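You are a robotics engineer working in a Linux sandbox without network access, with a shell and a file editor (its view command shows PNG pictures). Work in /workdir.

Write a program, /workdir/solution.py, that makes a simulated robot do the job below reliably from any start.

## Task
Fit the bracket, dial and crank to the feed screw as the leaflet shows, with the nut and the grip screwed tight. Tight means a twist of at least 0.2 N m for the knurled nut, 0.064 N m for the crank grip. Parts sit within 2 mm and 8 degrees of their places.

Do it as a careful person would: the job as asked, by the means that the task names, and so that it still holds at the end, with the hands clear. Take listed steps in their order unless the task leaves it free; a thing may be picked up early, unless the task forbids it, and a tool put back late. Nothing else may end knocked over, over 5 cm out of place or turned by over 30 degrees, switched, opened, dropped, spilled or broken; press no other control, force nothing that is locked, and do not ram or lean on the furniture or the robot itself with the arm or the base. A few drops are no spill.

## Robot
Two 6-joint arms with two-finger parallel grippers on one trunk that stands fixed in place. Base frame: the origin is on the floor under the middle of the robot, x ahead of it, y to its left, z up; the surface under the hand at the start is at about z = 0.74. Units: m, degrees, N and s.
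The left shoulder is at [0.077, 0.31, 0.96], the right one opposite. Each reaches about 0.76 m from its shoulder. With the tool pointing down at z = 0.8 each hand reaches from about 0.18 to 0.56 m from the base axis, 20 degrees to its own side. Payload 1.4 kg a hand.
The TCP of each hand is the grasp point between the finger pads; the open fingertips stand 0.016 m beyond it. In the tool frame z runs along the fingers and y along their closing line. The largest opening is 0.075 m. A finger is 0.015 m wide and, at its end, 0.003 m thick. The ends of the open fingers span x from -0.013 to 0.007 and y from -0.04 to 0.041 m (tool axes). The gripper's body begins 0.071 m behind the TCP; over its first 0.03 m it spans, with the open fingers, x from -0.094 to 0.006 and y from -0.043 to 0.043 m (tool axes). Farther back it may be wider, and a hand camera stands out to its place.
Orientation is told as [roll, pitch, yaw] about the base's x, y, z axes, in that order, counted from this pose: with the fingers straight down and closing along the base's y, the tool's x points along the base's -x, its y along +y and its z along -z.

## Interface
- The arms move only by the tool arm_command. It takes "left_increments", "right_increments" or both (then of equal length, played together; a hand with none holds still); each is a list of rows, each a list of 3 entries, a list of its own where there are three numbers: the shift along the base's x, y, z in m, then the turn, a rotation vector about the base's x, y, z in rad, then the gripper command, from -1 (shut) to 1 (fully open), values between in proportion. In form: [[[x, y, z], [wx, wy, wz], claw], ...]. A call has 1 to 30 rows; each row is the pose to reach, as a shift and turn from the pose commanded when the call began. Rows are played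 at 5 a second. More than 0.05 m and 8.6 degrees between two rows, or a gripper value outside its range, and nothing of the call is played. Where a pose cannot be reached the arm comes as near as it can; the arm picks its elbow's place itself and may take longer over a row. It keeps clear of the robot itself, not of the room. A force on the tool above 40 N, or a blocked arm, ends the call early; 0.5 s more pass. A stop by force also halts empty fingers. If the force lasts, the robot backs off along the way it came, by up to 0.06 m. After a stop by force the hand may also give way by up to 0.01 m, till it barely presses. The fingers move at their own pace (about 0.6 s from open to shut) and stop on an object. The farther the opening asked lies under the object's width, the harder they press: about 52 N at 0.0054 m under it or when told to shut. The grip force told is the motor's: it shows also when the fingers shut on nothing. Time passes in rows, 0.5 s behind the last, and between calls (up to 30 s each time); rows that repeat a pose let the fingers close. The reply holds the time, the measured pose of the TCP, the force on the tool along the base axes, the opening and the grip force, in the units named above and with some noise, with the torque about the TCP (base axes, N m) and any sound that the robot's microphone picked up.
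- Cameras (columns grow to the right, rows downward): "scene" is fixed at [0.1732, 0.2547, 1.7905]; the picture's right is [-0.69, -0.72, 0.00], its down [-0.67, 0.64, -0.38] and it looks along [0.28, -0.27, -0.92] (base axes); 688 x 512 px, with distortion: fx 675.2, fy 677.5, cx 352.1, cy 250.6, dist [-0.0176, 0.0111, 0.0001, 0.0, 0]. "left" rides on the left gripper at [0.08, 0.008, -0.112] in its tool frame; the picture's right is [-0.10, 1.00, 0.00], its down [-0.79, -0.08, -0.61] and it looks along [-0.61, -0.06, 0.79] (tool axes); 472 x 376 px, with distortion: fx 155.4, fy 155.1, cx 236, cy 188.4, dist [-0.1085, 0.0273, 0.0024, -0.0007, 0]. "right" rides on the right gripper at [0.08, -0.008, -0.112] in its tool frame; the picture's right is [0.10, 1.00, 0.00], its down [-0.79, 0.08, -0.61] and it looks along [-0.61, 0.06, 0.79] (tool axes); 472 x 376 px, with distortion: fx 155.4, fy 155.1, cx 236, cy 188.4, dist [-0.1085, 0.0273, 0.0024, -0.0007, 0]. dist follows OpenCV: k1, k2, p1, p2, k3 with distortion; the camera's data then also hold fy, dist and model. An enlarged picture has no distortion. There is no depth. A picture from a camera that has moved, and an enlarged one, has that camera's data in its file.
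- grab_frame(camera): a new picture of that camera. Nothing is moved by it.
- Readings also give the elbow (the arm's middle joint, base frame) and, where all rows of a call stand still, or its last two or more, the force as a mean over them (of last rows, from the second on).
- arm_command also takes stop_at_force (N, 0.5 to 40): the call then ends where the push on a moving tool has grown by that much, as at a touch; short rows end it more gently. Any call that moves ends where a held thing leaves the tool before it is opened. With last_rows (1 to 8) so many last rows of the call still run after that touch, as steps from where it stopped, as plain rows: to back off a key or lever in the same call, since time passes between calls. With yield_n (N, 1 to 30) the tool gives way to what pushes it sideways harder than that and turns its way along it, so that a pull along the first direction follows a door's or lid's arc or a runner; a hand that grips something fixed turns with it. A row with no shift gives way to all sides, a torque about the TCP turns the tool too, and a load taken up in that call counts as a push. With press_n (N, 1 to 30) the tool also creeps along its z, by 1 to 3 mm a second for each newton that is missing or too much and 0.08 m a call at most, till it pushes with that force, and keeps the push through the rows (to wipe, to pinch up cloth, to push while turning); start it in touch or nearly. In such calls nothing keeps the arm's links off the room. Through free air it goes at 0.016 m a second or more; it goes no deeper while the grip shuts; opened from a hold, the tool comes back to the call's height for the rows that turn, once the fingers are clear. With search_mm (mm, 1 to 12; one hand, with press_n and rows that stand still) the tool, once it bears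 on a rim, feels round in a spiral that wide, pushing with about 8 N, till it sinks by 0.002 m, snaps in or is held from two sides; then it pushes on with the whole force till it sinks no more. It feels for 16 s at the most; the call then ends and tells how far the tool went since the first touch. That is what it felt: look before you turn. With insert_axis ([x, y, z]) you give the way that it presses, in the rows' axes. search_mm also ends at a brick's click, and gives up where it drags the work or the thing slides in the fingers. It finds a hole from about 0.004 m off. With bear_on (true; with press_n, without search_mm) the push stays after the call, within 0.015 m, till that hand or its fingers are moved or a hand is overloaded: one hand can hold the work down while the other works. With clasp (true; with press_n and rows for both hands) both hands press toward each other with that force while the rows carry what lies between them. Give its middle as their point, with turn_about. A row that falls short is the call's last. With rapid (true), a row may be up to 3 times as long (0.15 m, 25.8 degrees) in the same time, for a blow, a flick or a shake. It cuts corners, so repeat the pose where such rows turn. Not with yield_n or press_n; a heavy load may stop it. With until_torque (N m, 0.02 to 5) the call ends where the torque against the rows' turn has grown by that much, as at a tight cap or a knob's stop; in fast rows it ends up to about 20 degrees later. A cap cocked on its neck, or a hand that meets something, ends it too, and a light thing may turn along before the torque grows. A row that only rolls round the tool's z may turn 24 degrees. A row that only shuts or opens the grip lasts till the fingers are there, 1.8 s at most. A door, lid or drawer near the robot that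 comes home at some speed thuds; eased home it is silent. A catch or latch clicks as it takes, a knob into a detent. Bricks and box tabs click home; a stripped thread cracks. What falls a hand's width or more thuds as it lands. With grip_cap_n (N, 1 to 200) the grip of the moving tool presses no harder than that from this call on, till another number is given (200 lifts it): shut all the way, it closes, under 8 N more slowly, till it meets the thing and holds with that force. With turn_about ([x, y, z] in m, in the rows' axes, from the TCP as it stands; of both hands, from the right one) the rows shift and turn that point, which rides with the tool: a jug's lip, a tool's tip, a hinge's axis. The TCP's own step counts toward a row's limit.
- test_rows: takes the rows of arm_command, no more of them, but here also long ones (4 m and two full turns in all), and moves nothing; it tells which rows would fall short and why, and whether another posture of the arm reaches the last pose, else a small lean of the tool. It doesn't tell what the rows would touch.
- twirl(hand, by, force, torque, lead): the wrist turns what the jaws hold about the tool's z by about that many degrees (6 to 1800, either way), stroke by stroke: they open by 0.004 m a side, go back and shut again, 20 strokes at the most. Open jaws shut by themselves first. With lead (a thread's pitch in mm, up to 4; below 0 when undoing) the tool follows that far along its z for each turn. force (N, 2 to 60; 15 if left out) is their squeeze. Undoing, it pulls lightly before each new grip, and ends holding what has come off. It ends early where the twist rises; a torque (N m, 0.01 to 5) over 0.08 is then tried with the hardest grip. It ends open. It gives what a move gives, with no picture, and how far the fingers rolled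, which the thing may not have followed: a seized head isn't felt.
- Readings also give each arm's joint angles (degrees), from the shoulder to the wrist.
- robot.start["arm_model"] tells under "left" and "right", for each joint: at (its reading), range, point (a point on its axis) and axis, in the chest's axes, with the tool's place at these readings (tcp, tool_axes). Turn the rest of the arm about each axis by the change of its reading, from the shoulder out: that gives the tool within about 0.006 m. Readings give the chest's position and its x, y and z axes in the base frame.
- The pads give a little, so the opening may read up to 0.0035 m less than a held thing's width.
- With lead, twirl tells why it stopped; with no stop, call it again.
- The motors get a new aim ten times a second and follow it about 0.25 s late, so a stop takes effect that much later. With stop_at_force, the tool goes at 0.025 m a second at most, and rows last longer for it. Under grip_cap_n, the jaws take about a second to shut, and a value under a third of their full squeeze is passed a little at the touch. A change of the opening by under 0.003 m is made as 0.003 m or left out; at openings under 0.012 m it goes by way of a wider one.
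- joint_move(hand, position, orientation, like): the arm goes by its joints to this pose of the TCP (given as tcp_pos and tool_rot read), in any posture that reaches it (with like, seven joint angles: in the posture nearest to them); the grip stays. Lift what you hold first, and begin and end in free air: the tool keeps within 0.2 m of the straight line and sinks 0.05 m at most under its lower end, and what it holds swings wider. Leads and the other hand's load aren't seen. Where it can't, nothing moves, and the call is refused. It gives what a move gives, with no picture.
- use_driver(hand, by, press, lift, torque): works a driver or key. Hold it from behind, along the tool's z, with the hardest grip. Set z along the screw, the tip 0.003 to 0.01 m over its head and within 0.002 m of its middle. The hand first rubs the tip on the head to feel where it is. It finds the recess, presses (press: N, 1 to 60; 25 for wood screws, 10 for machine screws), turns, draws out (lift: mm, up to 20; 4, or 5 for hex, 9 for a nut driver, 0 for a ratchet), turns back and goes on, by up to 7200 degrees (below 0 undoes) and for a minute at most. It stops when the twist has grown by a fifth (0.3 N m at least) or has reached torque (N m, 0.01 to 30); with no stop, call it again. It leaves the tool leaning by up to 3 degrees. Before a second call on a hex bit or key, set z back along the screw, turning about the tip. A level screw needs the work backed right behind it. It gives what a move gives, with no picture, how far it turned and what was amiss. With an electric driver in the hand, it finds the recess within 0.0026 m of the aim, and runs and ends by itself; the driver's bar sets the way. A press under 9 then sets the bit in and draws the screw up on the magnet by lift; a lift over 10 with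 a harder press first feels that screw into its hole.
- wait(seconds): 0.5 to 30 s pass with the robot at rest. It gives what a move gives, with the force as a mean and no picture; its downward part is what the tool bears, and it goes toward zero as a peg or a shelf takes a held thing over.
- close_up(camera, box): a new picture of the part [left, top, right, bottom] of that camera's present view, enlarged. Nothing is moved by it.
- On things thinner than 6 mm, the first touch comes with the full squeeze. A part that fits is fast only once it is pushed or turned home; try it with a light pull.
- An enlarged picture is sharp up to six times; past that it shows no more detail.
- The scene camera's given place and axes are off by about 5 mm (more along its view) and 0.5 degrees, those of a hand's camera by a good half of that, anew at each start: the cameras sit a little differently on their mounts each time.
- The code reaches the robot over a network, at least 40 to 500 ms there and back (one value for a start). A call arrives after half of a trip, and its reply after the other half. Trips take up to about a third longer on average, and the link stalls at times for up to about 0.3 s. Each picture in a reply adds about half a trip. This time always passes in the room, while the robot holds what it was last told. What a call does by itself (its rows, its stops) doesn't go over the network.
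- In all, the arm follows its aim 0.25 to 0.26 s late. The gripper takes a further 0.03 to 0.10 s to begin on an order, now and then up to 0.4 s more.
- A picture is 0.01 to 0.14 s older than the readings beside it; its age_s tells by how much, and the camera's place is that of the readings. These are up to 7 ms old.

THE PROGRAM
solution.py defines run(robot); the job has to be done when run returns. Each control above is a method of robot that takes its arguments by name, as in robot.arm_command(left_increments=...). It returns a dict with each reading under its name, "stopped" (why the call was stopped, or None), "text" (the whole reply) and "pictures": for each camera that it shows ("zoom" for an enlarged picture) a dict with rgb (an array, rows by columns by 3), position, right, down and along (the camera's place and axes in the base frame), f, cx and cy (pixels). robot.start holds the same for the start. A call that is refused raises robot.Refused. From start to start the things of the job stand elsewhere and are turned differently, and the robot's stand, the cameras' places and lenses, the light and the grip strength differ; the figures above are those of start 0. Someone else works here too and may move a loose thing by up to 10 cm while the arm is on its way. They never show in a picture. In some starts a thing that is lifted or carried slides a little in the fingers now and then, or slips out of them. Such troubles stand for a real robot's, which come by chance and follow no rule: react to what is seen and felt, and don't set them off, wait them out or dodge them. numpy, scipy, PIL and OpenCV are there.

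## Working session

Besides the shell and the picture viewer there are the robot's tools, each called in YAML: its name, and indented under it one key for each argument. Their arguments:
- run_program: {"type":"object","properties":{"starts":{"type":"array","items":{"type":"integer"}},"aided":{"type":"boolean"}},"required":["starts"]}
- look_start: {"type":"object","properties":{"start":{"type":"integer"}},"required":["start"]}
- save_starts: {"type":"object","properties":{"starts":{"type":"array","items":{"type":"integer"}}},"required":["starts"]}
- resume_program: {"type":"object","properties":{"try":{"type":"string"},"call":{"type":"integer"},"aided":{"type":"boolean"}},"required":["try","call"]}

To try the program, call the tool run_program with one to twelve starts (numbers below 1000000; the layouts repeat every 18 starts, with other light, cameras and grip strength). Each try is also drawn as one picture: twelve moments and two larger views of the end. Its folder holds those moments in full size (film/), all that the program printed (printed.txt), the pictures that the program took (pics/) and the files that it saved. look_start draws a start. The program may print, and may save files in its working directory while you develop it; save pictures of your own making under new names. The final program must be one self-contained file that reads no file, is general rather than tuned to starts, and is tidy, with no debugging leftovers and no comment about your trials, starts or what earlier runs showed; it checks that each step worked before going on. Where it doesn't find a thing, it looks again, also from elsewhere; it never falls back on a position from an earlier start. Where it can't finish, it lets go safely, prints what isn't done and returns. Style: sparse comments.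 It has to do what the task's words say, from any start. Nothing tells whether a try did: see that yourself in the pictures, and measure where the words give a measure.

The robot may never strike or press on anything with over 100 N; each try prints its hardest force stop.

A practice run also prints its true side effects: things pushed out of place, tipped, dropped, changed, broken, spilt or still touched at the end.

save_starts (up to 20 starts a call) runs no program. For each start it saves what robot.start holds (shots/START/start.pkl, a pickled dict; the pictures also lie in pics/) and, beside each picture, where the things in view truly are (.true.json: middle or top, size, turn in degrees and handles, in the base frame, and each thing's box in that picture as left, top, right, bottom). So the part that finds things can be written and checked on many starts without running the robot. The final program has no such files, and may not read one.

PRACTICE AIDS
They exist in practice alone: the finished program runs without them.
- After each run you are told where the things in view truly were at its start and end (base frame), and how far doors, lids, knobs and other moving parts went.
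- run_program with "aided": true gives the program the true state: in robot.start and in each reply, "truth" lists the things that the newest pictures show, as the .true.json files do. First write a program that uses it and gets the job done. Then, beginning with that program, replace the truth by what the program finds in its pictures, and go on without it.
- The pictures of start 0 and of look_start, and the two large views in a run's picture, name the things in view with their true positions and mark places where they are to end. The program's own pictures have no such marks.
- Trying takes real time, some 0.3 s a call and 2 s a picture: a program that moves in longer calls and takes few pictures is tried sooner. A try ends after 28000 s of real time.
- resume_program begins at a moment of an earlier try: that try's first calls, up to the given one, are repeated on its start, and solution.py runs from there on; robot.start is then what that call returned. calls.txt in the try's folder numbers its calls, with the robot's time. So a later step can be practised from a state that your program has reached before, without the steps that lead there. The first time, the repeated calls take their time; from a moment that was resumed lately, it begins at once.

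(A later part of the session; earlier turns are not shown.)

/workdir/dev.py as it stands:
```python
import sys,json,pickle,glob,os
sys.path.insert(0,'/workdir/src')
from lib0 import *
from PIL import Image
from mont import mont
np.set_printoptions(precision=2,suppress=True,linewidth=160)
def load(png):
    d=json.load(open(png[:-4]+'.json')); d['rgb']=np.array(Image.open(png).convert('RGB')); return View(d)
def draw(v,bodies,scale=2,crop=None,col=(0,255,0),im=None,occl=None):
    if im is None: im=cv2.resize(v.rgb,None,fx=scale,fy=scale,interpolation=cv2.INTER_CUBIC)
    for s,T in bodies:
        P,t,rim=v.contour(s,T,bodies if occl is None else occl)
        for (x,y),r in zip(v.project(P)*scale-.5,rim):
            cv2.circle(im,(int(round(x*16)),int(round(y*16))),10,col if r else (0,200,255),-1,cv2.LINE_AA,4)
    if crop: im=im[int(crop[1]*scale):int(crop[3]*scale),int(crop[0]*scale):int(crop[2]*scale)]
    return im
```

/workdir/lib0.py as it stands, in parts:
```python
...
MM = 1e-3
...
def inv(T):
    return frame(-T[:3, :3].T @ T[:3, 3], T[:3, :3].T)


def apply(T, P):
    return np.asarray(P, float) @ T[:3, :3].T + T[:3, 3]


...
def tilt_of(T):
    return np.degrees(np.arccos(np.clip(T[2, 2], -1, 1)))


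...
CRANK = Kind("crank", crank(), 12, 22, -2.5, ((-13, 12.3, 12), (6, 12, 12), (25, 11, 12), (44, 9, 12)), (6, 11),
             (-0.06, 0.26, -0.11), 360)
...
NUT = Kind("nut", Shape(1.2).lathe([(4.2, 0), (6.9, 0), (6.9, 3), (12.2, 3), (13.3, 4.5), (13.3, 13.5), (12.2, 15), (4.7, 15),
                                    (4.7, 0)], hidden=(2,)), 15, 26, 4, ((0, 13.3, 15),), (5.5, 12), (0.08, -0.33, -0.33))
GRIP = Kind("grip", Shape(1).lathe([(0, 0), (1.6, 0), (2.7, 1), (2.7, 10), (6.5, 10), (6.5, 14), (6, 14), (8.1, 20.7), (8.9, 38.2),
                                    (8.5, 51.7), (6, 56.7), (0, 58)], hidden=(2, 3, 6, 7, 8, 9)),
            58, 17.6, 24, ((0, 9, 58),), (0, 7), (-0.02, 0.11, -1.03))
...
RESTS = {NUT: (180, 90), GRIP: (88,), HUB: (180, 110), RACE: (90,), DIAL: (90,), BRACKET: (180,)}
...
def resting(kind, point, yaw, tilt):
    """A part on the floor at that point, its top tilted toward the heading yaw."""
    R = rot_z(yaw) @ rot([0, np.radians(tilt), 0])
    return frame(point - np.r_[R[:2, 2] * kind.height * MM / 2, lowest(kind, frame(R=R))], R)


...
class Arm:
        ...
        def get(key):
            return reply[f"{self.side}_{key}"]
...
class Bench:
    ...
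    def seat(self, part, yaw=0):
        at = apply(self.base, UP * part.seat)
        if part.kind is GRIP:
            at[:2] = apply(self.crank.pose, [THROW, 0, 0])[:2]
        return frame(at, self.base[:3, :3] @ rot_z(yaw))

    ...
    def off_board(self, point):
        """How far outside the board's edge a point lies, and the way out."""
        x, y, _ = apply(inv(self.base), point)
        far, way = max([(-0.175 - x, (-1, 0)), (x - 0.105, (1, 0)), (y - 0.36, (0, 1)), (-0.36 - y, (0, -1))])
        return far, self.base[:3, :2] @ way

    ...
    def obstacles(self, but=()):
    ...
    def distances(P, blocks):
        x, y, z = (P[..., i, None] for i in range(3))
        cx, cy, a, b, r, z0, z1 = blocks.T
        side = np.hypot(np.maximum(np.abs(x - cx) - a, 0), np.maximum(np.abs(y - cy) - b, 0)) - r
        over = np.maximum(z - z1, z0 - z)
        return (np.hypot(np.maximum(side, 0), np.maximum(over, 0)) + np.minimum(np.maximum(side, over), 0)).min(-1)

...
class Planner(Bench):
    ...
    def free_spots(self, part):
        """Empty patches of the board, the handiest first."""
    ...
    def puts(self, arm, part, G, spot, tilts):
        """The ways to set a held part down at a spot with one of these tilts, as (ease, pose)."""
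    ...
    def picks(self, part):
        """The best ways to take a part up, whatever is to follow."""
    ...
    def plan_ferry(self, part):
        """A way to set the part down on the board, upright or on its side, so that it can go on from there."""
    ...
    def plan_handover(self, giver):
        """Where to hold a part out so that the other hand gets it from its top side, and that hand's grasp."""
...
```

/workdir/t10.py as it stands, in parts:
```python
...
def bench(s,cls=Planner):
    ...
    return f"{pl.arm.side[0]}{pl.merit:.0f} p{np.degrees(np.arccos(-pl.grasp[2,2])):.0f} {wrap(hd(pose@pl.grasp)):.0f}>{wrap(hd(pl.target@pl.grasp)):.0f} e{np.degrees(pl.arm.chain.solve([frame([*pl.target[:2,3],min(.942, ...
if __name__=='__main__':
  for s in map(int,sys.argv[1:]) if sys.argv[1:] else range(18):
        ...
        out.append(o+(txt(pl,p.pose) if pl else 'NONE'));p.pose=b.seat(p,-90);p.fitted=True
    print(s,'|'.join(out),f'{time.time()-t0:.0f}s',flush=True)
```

```bash
cd /workdir && cat src/d_arm.py
```

```text
class Trouble(Exception):
    """A step didn't work."""


class Lost(Trouble):
    """A part isn't where it was thought to be."""


def eased(steps):
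    """The shares of a way, so many full steps long, that are done after each row; slow at both ends."""
    n = int(steps) + (4 if steps > 1.5 else 1)
    pace = np.minimum(np.minimum(np.arange(n) + 1, n - np.arange(n)), 3)
    return np.cumsum(pace) / pace.sum()


class Arm:
    """One arm. Poses are true ones: what the camera shows of the readings' error is learnt and taken out."""

    # How far each joint trails its aim: by friction, and by this share of its step in a row.
    FRICTION = np.radians([0.05, 0.3, 0.15, 0.65, 0.7, 0.5])
    DELAY = np.array([0, 0, 0, 0.5, 0.5, 0.5])

    def __init__(self, robot, side):
        self.robot, self.side = robot, side
        self.sign = 1 if side == "left" else -1
        self.chain = Chain(robot.start, side)
        self.fixes, self.weights = [], None
        self.claw = 1.0
        self.load = self.held = None    # the part between the fingers, and its pose in the tool's frame
        self.take(robot.start)
        self.command = self.read
        self.lens = View(robot.start["pictures"][side])
        self.camera = self.mount = inv(self.read) @ self.lens.read

    def take(self, reply):
        def get(key):
            return reply[f"{self.side}_{key}"]
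        self.read = frame(get("tcp_pos"), Rotation.from_euler("xyz", get("tool_rot"), degrees=True).as_matrix() @ TOOL_DOWN)
        self.q = np.radians(get("joint angles"))[Chain.JOINTS]
        self.width = get("grip_width")
        self.force, self.moment = np.array(get("force")), np.array(get("moment"))
        return reply

    def _causes(self, q):
        """How each source of error (joint zeros, sag, play, mounting) moves the tool, per standard deviation."""
        T, J, _ = self.chain.forward(q)
        R, eye = T[:, :3, :3], np.tile(np.eye(3), (len(q), 1, 1))
        weight = -(J[:, 2] + np.cross(J[:, 3:], (R @ [-0.02, 0, -0.11])[..., None], axis=1)[:, 2])
        lever = np.cross(eye, (T[:, :3, 3] - self.chain.root)[:, None]).transpose(0, 2, 1)
        return np.concatenate([J * np.radians([0.3, 0.3, 0.5, 2.5, 1.5, 2.0]),
                               J * (weight * np.radians([0, 0.5, 1.5, 4, 3, 0]))[:, None],
                               J[..., 4:] * (np.tanh(weight[:, 4:] / 0.01) * np.radians([0.2, 0.8]))[:, None],
                               np.concatenate([eye * 0.008, eye * 0], 1),
                               np.concatenate([R * 0.002, R * 0], 1),
                               np.concatenate([lever, eye], 1) * np.radians(0.5)], 2)

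    def _kernel(self, qa, ta, qb, tb):
        K = np.einsum("aik,bjk->aibj", self._causes(qa), self._causes(qb))
        near = np.exp(-0.5 * (((qa[:, None] - qb) / 0.5) ** 2).sum(2))
        recent = np.exp(-np.abs(ta[:, None] - tb) / 3)
        K += np.einsum("ab,ij->aibj", near * (1 + recent), np.diag([0.6 * MM] * 3 + [0.003] * 3) ** 2)
        return K.reshape(6 * len(qa), 6 * len(qb))

    def learn(self, true, cov):
        self.fixes = [*self.fixes[-45:], (self.q, gap(true, self.read), cov)]
        self._weigh()

    def _weigh(self):
        q, errors, covs = (np.array(a) for a in zip(*self.fixes))
        age = np.arange(len(q))[::-1]
        self.weights = q, age, np.linalg.inv(self._kernel(q, age, q, age) + block_diag(*covs)), errors.ravel()

    def remount(self, mount):
        """Takes on a better place of the camera on the hand, and what follows from it for the earlier fixes."""
        change, self.mount = self.mount @ inv(mount), mount
        tools = self.chain.forward(np.array([f[0] for f in self.fixes]))[0]
        self.fixes = [(q, error + gap(T @ change, T), cov) for (q, error, cov), T in zip(self.fixes, tools)]
        self._weigh()

    def error(self, q):
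        if not self.fixes:
            return np.zeros((len(q), 6))
        known, age, inverse, errors = self.weights
        return (self._kernel(q, np.zeros(len(q)), known, age) @ (inverse @ errors)).reshape(-1, 6)

    def doubt(self):
        """Covariance of the present pose."""
        q, now = self.q[None], np.array([-1])
        cov = self._kernel(q, now, q, now)
        if self.fixes:
            K = self._kernel(q, now, *self.weights[:2])
            cov = cov - K @ self.weights[2] @ K.T
        return cov

    @property
    def pose(self):
        return nudge(self.read, self.error(self.q[None])[0])

    def readings(self, poses):
        """What the arm has to read to be truly at these poses."""
        reads = poses
        for _ in range(2):
            reads = [nudge(T, -d) for T, d in zip(poses, self.error(self.chain.solve(reads)[0]))]
        return reads

    def poses(self, q):
        """Where the hand truly is at these joint angles."""
        return np.array([nudge(T, d) for T, d in zip(self.chain.forward(q)[0], self.error(q))])

    def room(self, poses):
        """Degrees to spare in the joints at these poses; below 0 where they are out of reach."""
        q, room = self.chain.solve(poses)
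        near = np.flatnonzero(room > -12)
        if len(near):
            room[near] = self.chain.solve([nudge(poses[i], -d) for i, d in zip(near, self.error(q[near]))])[1]
        return room

    def above(self, pose, rise):
        """A pose raised, and drawn toward the shoulder where the arm can't reach straight up."""
        back = unit((self.chain.root - pose[:3, 3]) * [1, 1, 0])
        poses = [nudge(pose, np.r_[(UP + back * b) * rise, 0, 0, 0]) for b in (0, 0.1, 0.2, 0.35)]
        return poses[np.argmax(np.minimum(self.room(poses), 0.5))]

    @property
    def opening(self):
        return round(self.width / MM)

    def balls(self, poses=None):
        q = self.q[None] if poses is None else self.chain.solve(self.readings(poses))[0]
        return self.chain.balls(q, self.opening)

    def play(self, reads, hold=0, first=None, **options):
        """Commands these readings in turn. first: an opening that the fingers take before the hand moves."""
        reads = [*reads, *reads[-1:] * hold]
        if first is not None:
            self.claw = float(np.clip(2 * first / 0.075 - 1, -1, 1))
            reads.insert(0, self.command)
        for i in range(0, len(reads), 30):
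            steps = [gap(T, self.command) for T in reads[i:i + 30]]
            rows = [[d[:3].tolist(), d[3:].tolist(), self.claw] for d in steps]
            reply = self.take(self.robot.arm_command(**{self.side + "_increments": rows}, **options))
            stopped = reply["stopped"] or next((str(v) for k, v in reply.items() if "out of reach" in k), None)
            self.command = reads[i:i + 30][-1]
            if stopped or hold > 1 and i + 30 >= len(reads) and norm(gap(self.command, self.read)[:3]) > 0.009:
                self.command = self.read
            self.check_load()
            if stopped:
                return stopped
        return None

    def steer(self, want, rise=0.0):
        """One short move to a reading, by `rise` and by a share of the miss, keeping the present lag.

        While the shoulder and wrist stick, the elbow moves alone and overshoots: the more, the straighter it is."""
        point = self.held[:3, 3] if self.load else np.zeros(3)
        sent, now, goal = (apply(T, point) for T in (self.command, self.read, want))
        gain = np.clip((np.degrees(self.q[2]) - STRAIGHT_ELBOW) / 90, 0.15, 0.6)
        miss, side = goal - now - UP * rise, unit(np.cross(UP, now - self.chain.root))
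        step = UP * rise + gain * miss + (0.7 - gain) * side * (miss @ side)
        lag = np.clip(sent + step - goal, -0.009, 0.009)
        return self.play([nudge(want, np.r_[lag, 0, 0, 0])], hold=1 if gain > 0.45 else 3)

    def trim(self, pose):
        """Steers to within a few millimetres of a pose close by."""
        want = self.readings([pose])[0]
        for _ in range(4):
            if norm(gap(want, self.read)[:3]) > 2.2 * MM:
                self.steer(want)

    def swing(self, poses, **options):
        """Turns the hand through poses round a point, paced by the fastest joint, with each aimed ahead by its lag."""
        q = self.chain.solve(self.readings(poses))[0]
        turns = [norm(gap(b, a)[3:]) for a, b in zip(poses, poses[1:])]
        ends = np.r_[0, np.cumsum(np.maximum(np.abs(np.diff(q, axis=0)).max(1), turns))]
        stops = eased(ends[-1] / np.radians(5.5)) * ends[-1]
        q = np.transpose([np.interp(np.r_[0, stops], ends, joint) for joint in q.T])
        steps = np.diff(q, axis=0)
        ahead = self.FRICTION * np.tanh(steps / 0.005) + self.DELAY * np.r_[steps[1:], steps[:1] * 0]
        return self.play(list(self.chain.forward(q[1:] + ahead)[0]), **options)

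    def check_load(self):
        part = self.load
        if part:
            part.pose = self.pose @ self.held
            if self.width < 0.7 * part.kind.width * MM:
                self.load = None
                raise Lost(f"the {part.kind.name} has left the fingers")

    def follow(self, poses, speed=0.03, turn=0.11, **options):
        """Goes through the poses, easing in and out."""
        path = [self.command, *self.readings(poses)]
        steps = [gap(b, a) for a, b in zip(path, path[1:])]
        shifts, turns = np.linalg.norm(np.reshape(steps, (-1, 2, 3)), axis=2).T
        ends = np.cumsum(np.maximum(shifts / speed, turns / turn) + 1e-6)
        reads = []
        for s in eased(ends[-1]) * ends[-1]:
            i = min(np.searchsorted(ends, s), len(steps) - 1)
            begin = ends[i - 1] if i else 0
            reads.append(nudge(path[i], steps[i] * (s - begin) / (ends[i] - begin)))
        return self.play(reads, **options)

    def jaws(self, opening, **options):
        if self.play([self.command], first=opening, **options):
            self.play([self.command], first=opening, **options)

    def picture(self, box=None):
        if box is None:
            view = View(self.robot.grab_frame(camera=self.side)["pictures"][self.side])
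        else:
            view = View(self.robot.close_up(camera=self.side, box=[int(b) for b in box])["pictures"]["zoom"])
        self.read = view.read @ inv(self.camera)
        view.T = self.pose @ self.mount
        return view

    def zoom(self, points):
        """An enlarged picture that takes in the points."""
        self.lens.T = self.pose @ self.mount
        uv = self.lens.project(points)
        size = self.lens.size
        half = size * np.clip((np.ptp(uv, axis=0) / size).max(), 1 / 6, 0.9) / 2
        mid = np.clip((uv.min(0) + uv.max(0)) / 2, half, size - half)
        return self.picture(np.r_[mid - half, mid + half].round())
```

```bash
cd /workdir && for f in runs/0[345]*/notes.txt; do grep -A1 "TROUBLE Lost .*left the fingers" $f | grep TRUE | cut -d' ' -f5- | sed "s|^|$(dirname $f | cut -d/ -f2) |" | cut -c1-130; done | head -50; ls runs | grep start | tail -40 | tr '\n' ' '
```

```text
034_start46 TRUE screw bracket [-144.0 -37.0 10.0] foot/top [0.0 20.0] tilt 0 yaw 59.0
044_start109 TRUE crank arm [-4.0 -162.0 13.0] foot/top [7.0 19.0] tilt 0 yaw -97.0
044_start109 TRUE crank arm [-73.0 -175.0 6.0] foot/top [0.0 12.0] tilt 180 yaw -97.0
044_start113 TRUE graduated dial [-92.0 296.0 9.0] foot/top [0.0 18.0] tilt 0 yaw 34.0
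044_start113 TRUE crank arm [1.0 -163.0 13.0] foot/top [7.0 19.0] tilt 0 yaw -100.0
044_start118 TRUE dial hub [-142.0 -22.0 15.0] foot/top [-13.0 43.0] tilt 110 yaw 174.0
044_start118 TRUE dial hub [-215.0 -16.0 -2.0] foot/top [-15.0 11.0] tilt 0 yaw 127.0
048_start109 TRUE crank arm [1.0 -161.0 13.0] foot/top [7.0 19.0] tilt 0 yaw -90.0
049_start106 TRUE dial hub [48.0 252.0 13.0] foot/top [0.0 26.0] tilt 0 yaw 96.0
049_start106 TRUE graduated dial [-108.0 312.0 9.0] foot/top [0.0 18.0] tilt 0 yaw 27.0
049_start106 TRUE black washer [-59.0 -211.0 2.0] foot/top [0.0 4.0] tilt 0 yaw -86.0
049_start106 TRUE black washer [-43.0 -199.0 2.0] foot/top [0.0 4.0] tilt 0 yaw -89.0
049_start113 TRUE knurled nut [-88.0 -349.0 7.0] foot/top [0.0 15.0] tilt 180 yaw 6.000
055_start109 TRUE crank arm [129.0 -79.0 -9.0] foot/top [-15.0 -3.0] tilt 180 yaw -113.0
036_start36 036_start46 037_start54 037_start59 038_start54 038_start59 039_start54 039_start59 040_start54 040_start59 041_start54 042_start54 043_start54 044_start109 044_start113 044_start117 044_start118 045_start113 045_start118 046_start113 046_start118 047_start113 047_start118 048_start109 049_start100 049_start106 049_start109 049_start113 052_start100 052_start208 052_start219 052_start227 052_start237 052_start3 053_start100 053_start109 053_start111 053_start125 054_start100 055_start109 
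```

```bash
cd /workdir && cat > t60.py <<'E'
from t10 import *
import collections
def sim(b,p):
    out=[]
    for step in range(4):
        plan=b.plan(p,p.pose)
        ferry=None if plan and plan.merit>=1 or tilt_of(p.pose)>135 and p.kind is not NUT else b.plan_ferry(p)
        if ferry and (not plan or ferry.merit>plan.merit+1): plan=ferry
        plan=plan or next(iter(b.picks(p) if tilt_of(p.pose)>135 else []),None)
        if not plan: return out+['NONE']
        if plan.target is None:
            plan.arm.load,plan.arm.held=p,inv(plan.grasp)
            try: h=b.plan_handover(plan.arm)
            except Trouble: plan.arm.load=None;return out+['NOHO']
            plan.arm.load=None
            p.pose=h.target
            t=next((t for spot in b.free_spots(p)[:40] for _,t in b.puts(h.arm,p,h.grasp,spot,[0])),None)
            if t is None: return out+['NOPUT']
            p.pose=t;out.append('ho')
        elif plan is ferry: p.pose=plan.target;out.append('ferry')
        else: return out+['ok']
    return out+['LOOP']
if __name__=='__main__':
  rng=np.random.default_rng(int(sys.argv[1]));t00=time.time()
  while time.time()-t00<float(sys.argv[2]):
    s=int(rng.integers(18));b=bench(s);i=int(rng.integers(10));p=b.parts[i]
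    if p.pose is None: continue
    home=apply(inv(b.base),p.pose[:3,3])
    for q in b.parts[:i]: q.pose=b.seat(q,-90);q.fitted=True
    rests=[0,0,180] if p.kind is CRANK else [88] if p.kind is GRIP else [0,0,0,*RESTS.get(p.kind,())]
    tilt=rests[rng.integers(len(rests))]
    xy=home[:2]*rng.uniform(0,1)**.5+rng.normal(0,.05,2)
    far=b.off_board(apply(b.base,[*xy,0]))[0]
    r=max(abs(x)+r for x,r,_ in p.kind.bulk)*MM if p.kind is not GRIP else .02
    if -0.004<far<r or xy[0]>.135: continue
    z=0 if far<0 else -.015
    pose=resting(p.kind,apply(b.base,[*xy,z]),rng.uniform(0,360),tilt)
    bl=np.r_[b.obstacles([p]),b.SPINDLE];bl=bl[bl[:,6]>MM]
    if b.distances(apply(inv(b.base)@pose,p.kind.shape.edges[::3,0]),bl).min()<0: continue
    p.pose=pose;t0=time.time()
    o=sim(b,p)
    print(p.kind.name.replace(' ','_'),tilt,'>'.join(o),s,(xy*1e3).round(),'base',pose[:2,3].round(2),f'{time.time()-t0:.0f}s',flush=True)
E
export OMP_NUM_THREADS=1 OPENBLAS_NUM_THREADS=1; python t60.py 1 420 > c1.out 2>&1 & OMP_NUM_THREADS=1 python t60.py 2 420 > c2.out 2>&1; wait; cat c1.out c2.out | awk '{print $1,$2,$3}' | sort | uniq -c; grep -h "NO\|LOOP" c1.out c2.out | sort | head -70
```

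```text
      4 black_washer 0 NONE
      2 black_washer 0 ferry>ok
     99 black_washer 0 ok
      4 bracket 0 NONE
      1 bracket 0 ferry>ok
     70 bracket 0 ok
      3 bracket 180 NONE
     20 bracket 180 ho>ok
     29 crank 0 NONE
     17 crank 0 ferry>ok
     39 crank 0 ok
     19 crank 180 NONE
      7 crank 180 ho>ferry>ok
     18 crank 180 ho>ok
      1 dial 0 ferry>ok
     96 dial 0 ok
     12 dial 90 NONE
      3 dial 90 ferry>ok
     16 dial 90 ok
      5 fibre_washer 0 NONE
      1 fibre_washer 0 ferry>ok
    102 fibre_washer 0 ok
     68 grip 88 NONE
     21 grip 88 ferry>ok
     35 grip 88 ok
      1 hub 0 NONE
     67 hub 0 ok
      9 hub 110 NONE
      6 hub 110 ferry>ok
      7 hub 110 ok
     17 hub 180 ho>ok
      7 nut 0 NONE
      1 nut 0 ferry>ok
     85 nut 0 ok
      3 nut 180 NONE
     17 nut 180 ferry>ok
      9 nut 90 NONE
      7 nut 90 ferry>ok
      8 nut 90 ok
      7 thrust_race 0 NONE
    148 thrust_race 0 ok
     23 thrust_race 90 NONE
     12 thrust_race 90 ferry>ok
     19 thrust_race 90 ok
black_washer 0 NONE 1 [ 21. -58.] base [0.5  0.06] 0s
black_washer 0 NONE 2 [ -8. -54.] base [ 0.52 -0.09] 0s
black_washer 0 NONE 6 [  7. -69.] base [ 0.54 -0.1 ] 0s
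black_washer 0 NONE 7 [35. -3.] base [ 0.56 -0.04] 0s
bracket 0 NONE 1 [37. 20.] base [0.52 0.13] 0s
bracket 0 NONE 14 [46.  1.] base [0.53 0.07] 0s
bracket 0 NONE 4 [-259.  291.] base [0.22 0.21] 0s
bracket 0 NONE 7 [42. -3.] base [ 0.57 -0.04] 0s
bracket 180 NONE 3 [32. 43.] base [ 0.56 -0.04] 0s
bracket 180 NONE 8 [-4. 57.] base [0.48 0.07] 0s
bracket 180 NONE 8 [13. 47.] base [0.49 0.06] 0s
crank 0 NONE 0 [ -4. -40.] base [ 0.48 -0.12] 0s
crank 0 NONE 0 [ 17. -51.] base [ 0.5  -0.14] 0s
crank 0 NONE 1 [ 82. -63.] base [0.56 0.05] 0s
crank 0 NONE 1 [-27. -32.] base [0.45 0.08] 0s
crank 0 NONE 1 [-33. -37.] base [0.45 0.08] 0s
crank 0 NONE 10 [  17. -203.] base [ 0.6  -0.29] 0s
crank 0 NONE 10 [  27. -149.] base [ 0.61 -0.23] 0s
crank 0 NONE 10 [  63. -154.] base [ 0.64 -0.24] 0s
crank 0 NONE 11 [ 44. -96.] base [ 0.57 -0.18] 0s
crank 0 NONE 11 [ 51. -54.] base [ 0.58 -0.14] 0s
crank 0 NONE 11 [-13.  34.] base [ 0.52 -0.05] 0s
crank 0 NONE 12 [  39. -122.] base [ 0.52 -0.16] 0s
crank 0 NONE 13 [  -3. -165.] base [ 0.53 -0.2 ] 0s
crank 0 NONE 13 [ 60. -55.] base [ 0.59 -0.09] 0s
crank 0 NONE 14 [ 36. -72.] base [ 0.52 -0.01] 0s
crank 0 NONE 2 [ -7. -64.] base [ 0.52 -0.1 ] 0s
crank 0 NONE 2 [ 77. -63.] base [ 0.61 -0.1 ] 0s
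crank 0 NONE 5 [  28. -138.] base [ 0.61 -0.12] 0s
crank 0 NONE 5 [  69. -190.] base [ 0.65 -0.17] 0s
crank 0 NONE 5 [ -4. -45.] base [ 0.58 -0.03] 0s
crank 0 NONE 5 [ 93. -75.] base [ 0.67 -0.06] 0s
crank 0 NONE 5 [-15. -39.] base [ 0.57 -0.02] 0s
crank 0 NONE 6 [  -3. -248.] base [ 0.53 -0.28] 0s
crank 0 NONE 6 [  13. -214.] base [ 0.54 -0.25] 0s
crank 0 NONE 6 [  23. -151.] base [ 0.55 -0.19] 0s
crank 0 NONE 6 [ 76. -33.] base [ 0.61 -0.07] 0s
crank 0 NONE 7 [ -7. -55.] base [ 0.52 -0.09] 0s
crank 0 NONE 8 [   0. -116.] base [ 0.48 -0.1 ] 0s
crank 0 NONE 9 [ -0. -83.] base [0.53 0.03] 0s
crank 180 NONE 1 [ -10. -109.] base [0.47 0.01] 0s
crank 180 NONE 10 [  25. -147.] base [ 0.61 -0.23] 0s
crank 180 NONE 10 [-48. -67.] base [ 0.53 -0.15] 0s
crank 180 NONE 13 [  64. -143.] base [ 0.59 -0.18] 0s
crank 180 NONE 16 [ 62. -17.] base [0.59 0.05] 0s
crank 180 NONE 16 [57.  7.] base [0.59 0.07] 0s
crank 180 NONE 2 [ 43. -52.] base [ 0.57 -0.09] 0s
crank 180 NONE 2 [ 98. -40.] base [ 0.63 -0.07] 0s
crank 180 NONE 3 [-36. -68.] base [ 0.49 -0.15] 0s
crank 180 NONE 3 [-37. -68.] base [ 0.49 -0.15] 0s
crank 180 NONE 4 [-32. -51.] base [ 0.45 -0.14] 0s
crank 180 NONE 5 [  50. -127.] base [ 0.63 -0.11] 0s
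crank 180 NONE 5 [ 41. -61.] base [ 0.62 -0.05] 0s
crank 180 NONE 6 [-37. -45.] base [ 0.49 -0.08] 0s
crank 180 NONE 8 [  28. -102.] base [ 0.51 -0.09] 0s
crank 180 NONE 8 [ 13. -41.] base [ 0.49 -0.03] 0s
crank 180 NONE 8 [46. -5.] base [0.53 0.01] 0s
crank 180 NONE 9 [  21. -116.] base [ 0.55 -0.  ] 0s
crank 180 NONE 9 [ -18. -205.] base [ 0.51 -0.09] 0s
dial 90 NONE 1 [-19. 313.] base [0.47 0.42] 0s
dial 90 NONE 1 [-44.  89.] base [0.44 0.2 ] 0s
dial 90 NONE 10 [-39. 179.] base [0.55 0.09] 0s
dial 90 NONE 13 [-47. 254.] base [0.49 0.22] 0s
dial 90 NONE 13 [-80. 420.] base [0.46 0.38] 0s
dial 90 NONE 13 [-98.  69.] base [0.44 0.04] 0s
dial 90 NONE 14 [-88. 342.] base [0.4  0.41] 0s
dial 90 NONE 17 [41. 72.] base [0.51 0.09] 0s
dial 90 NONE 2 [-59.  36.] base [ 0.46 -0.  ] 0s
dial 90 NONE 4 [ 3. 87.] base [0.49 0.  ] 0s
dial 90 NONE 4 [-37. 271.] base [0.45 0.19] 0s
```

```bash
cd /workdir && sed -n 1,95p src/a_geom.py | grep -n "def \|return" | head -50; sed -n 60,119p src/e_scan.py | head -12; cat src/b_kin.py
```

```text
18:def rot(vec):
19:    return Rotation.from_rotvec(vec).as_matrix()
22:def rotvec(R):
23:    return Rotation.from_matrix(R).as_rotvec()
26:def rot_z(deg):
27:    return rot(UP * np.radians(deg))
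30:def unit(v):
31:    return v / np.maximum(np.linalg.norm(v, axis=-1, keepdims=True), 1e-12)
34:def square(M):
36:    return u @ vt
39:def norm(v):
40:    return float(np.linalg.norm(v))
43:def wrap(deg, period=360.0):
44:    return (deg + period / 2) % period - period / 2
47:def frame(p=(0, 0, 0), R=None):
52:    return T
55:def inv(T):
56:    return frame(-T[:3, :3].T @ T[:3, 3], T[:3, :3].T)
59:def apply(T, P):
60:    return np.asarray(P, float) @ T[:3, :3].T + T[:3, 3]
63:def nudge(T, d, pivot=None):
67:    return frame(pivot + R @ (T[:3, 3] - pivot) + d[:3], R @ T[:3, :3])
70:def raised(T, height):
71:    return frame(T[:3, 3] + UP * height, T[:3, :3])
74:def gap(A, B):
76:    return np.r_[A[:3, 3] - B[:3, 3], rotvec(A[:3, :3] @ B[:3, :3].T)]
79:def yaw_of(T):
80:    return np.degrees(np.arctan2(T[1, 0] - T[0, 1], T[0, 0] + T[1, 1]))
83:def bearing(v):
84:    return np.degrees(np.arctan2(v[1], v[0]))
87:def heading_of(tool):
88:    return wrap(bearing(tool[:3, 1]) - 90)
91:def tilt_of(T):
92:    return np.degrees(np.arccos(np.clip(T[2, 2], -1, 1)))
95:def hand_axes(yaw, pitch):
    score = (edges.max(0) + 0.1) * (colour + 0.15)
    return [(s, base @ frame([xs[x], ys[y], 3 * MM], rot_z(turns[edges[:, y, x].argmax()])))
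            for s, x, y in peaks(score, count, 15 * MM / step)]


def read_scale(view, pose):
    """The dial's pose with the right face up: its ticks, some 50 to the turn, run along the lower edge."""
    a = np.radians(bearing(apply(inv(pose), view.eye)) + np.arange(-60, 60, 0.4))

    def ticks(z):
        rim = np.c_[24.8 * np.cos(a), 24.8 * np.sin(a), 0 * a + z] * MM
        light = np.log(view.sample(view.project(apply(pose, rim))).mean(1) + 8)


class Chain:
    """An arm's joints: turret, shoulder, elbow, wrist pitch, wrist yaw and roll."""

    JOINTS = [0, 1, 3, 4, 5, 6]

    def __init__(self, start, side):
        model = start["arm_model"][side]
        chest = frame(start["chest position"], square(np.transpose(start["chest axes"])))
        self.at = np.radians(model["at"])[self.JOINTS]
        self.low, self.high = np.radians(model["range"])[self.JOINTS].T
        self.points = apply(chest, model["point"])[self.JOINTS]
        self.axes = unit(np.array(model["axis"])[self.JOINTS] @ chest[:3, :3].T)
        self.tool = chest @ frame(model["tcp"], square(np.transpose(model["tool_axes"])))
        self.root = self.points[0]

    @cached_property
    def table(self):
        """Postures to start solving from, and a tree to find the nearest."""
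        q = np.random.default_rng(0).uniform(np.maximum(self.low, [-1.9, -9, 0.6, -9, 0.25, -9]),
                                             np.minimum(self.high, [1.9, 9, 9, 9, 2.9, 9]), (20000, 6))
        T, _, joints = self.forward(q)
        ahead = ((joints[:, 3] - self.root) * (joints[:, 1] - self.root))[:, :2].sum(1) > 0
        return q[ahead], cKDTree(self.marks(T[ahead]))

    @staticmethod
    def marks(T):
        return np.c_[T[:, :3, 3] - 0.17 * T[:, :3, 2], 0.1 * T[:, :3, 1], 0.15 * T[:, :3, 2]]

    def forward(self, q):
        """Tool poses, Jacobians and the joints' places for rows of joint angles."""
        R, t = np.tile(np.eye(3), (len(q), 1, 1)), np.zeros((len(q), 3))
        points, axes = [], []
        for point, axis, angle in zip(self.points, self.axes, (q - self.at).T):
            points.append(R @ point + t)
            axes.append(R @ axis)
            R = R @ rot(angle[:, None] * axis)
            t = points[-1] - R @ point
        T = np.tile(np.eye(4), (len(q), 1, 1))
        T[:, :3, :3], T[:, :3, 3] = R @ self.tool[:3, :3], R @ self.tool[:3, 3] + t
        points, axes = np.stack(points, 1), np.stack(axes, 1)
        J = np.concatenate([np.cross(axes, T[:, None, :3, 3] - points), axes], 2)
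        return T, J.transpose(0, 2, 1), points

    def solve(self, poses):
        """Joint angles for the poses, and how many degrees each stays inside the joints' ranges."""
        poses = np.reshape(poses, (-1, 4, 4))
        postures, tree = self.table
        q = postures[tree.query(self.marks(poses))[1]]
        size, todo = np.zeros(len(q)), np.arange(len(q))
        for _ in range(16):
            T, J, _ = self.forward(q[todo])
            goal = poses[todo]
            miss = np.c_[goal[:, :3, 3] - T[:, :3, 3], rotvec(goal[:, :3, :3] @ T[:, :3, :3].transpose(0, 2, 1))]
            size[todo] = np.linalg.norm(miss * [1, 1, 1, 0.2, 0.2, 0.2], axis=1)
            Jt = J.transpose(0, 2, 1)
            step = (Jt @ np.linalg.solve(J @ Jt + 1e-6 * np.eye(6), miss[..., None]))[..., 0]
            q[todo] += step / np.maximum(1, np.abs(step).max(1) / 0.4)[:, None]
            q[:, 2] = np.maximum(q[:, 2], np.radians(STRAIGHT_ELBOW + 3))
            todo = todo[size[todo] > 1e-6]
            if not len(todo):
                break
        room = np.minimum(q - self.low, self.high - q)
        room[:, 2] = np.minimum(room[:, 2], 4.5 * (1 - np.cos((q[:, 2] - np.radians(STRAIGHT_ELBOW)) / 2)))
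        return np.clip(q, self.low, self.high), np.where(size < 1e-4, np.degrees(room.min(1)), -1 - size / 0.003)

    def limb(self, q):
        """Balls (x, y, z, radius) that fill the forearm and the wrist's motors, for rows of joint angles."""
        _, J, joints = self.forward(q)
        elbow, wrist, knuckle = joints[:, 2:3], joints[:, 3:4], joints[:, 4:5]
        out = J[:, None, 3:, 4] * np.sign(self.axes[4] @ (self.points[4] - self.points[5]))
        P = np.concatenate([knuckle + out * [[0.005], [0.035]], elbow + (wrist - elbow) * np.linspace(0, 1, 6)[:, None]], 1)
        return np.dstack([P, np.full(P.shape[:2], 0.045)])

    def balls(self, q, opening):
        """The same for the whole of hand and forearm."""
        T, hand = self.forward(q)[0], hand_balls(opening)
        P = hand[:, :3] @ T[:, :3, :3].transpose(0, 2, 1) + T[:, None, :3, 3]
        return np.concatenate([np.dstack([P, np.tile(hand[:, 3], (len(q), 1))]), self.limb(q)], 1)
```

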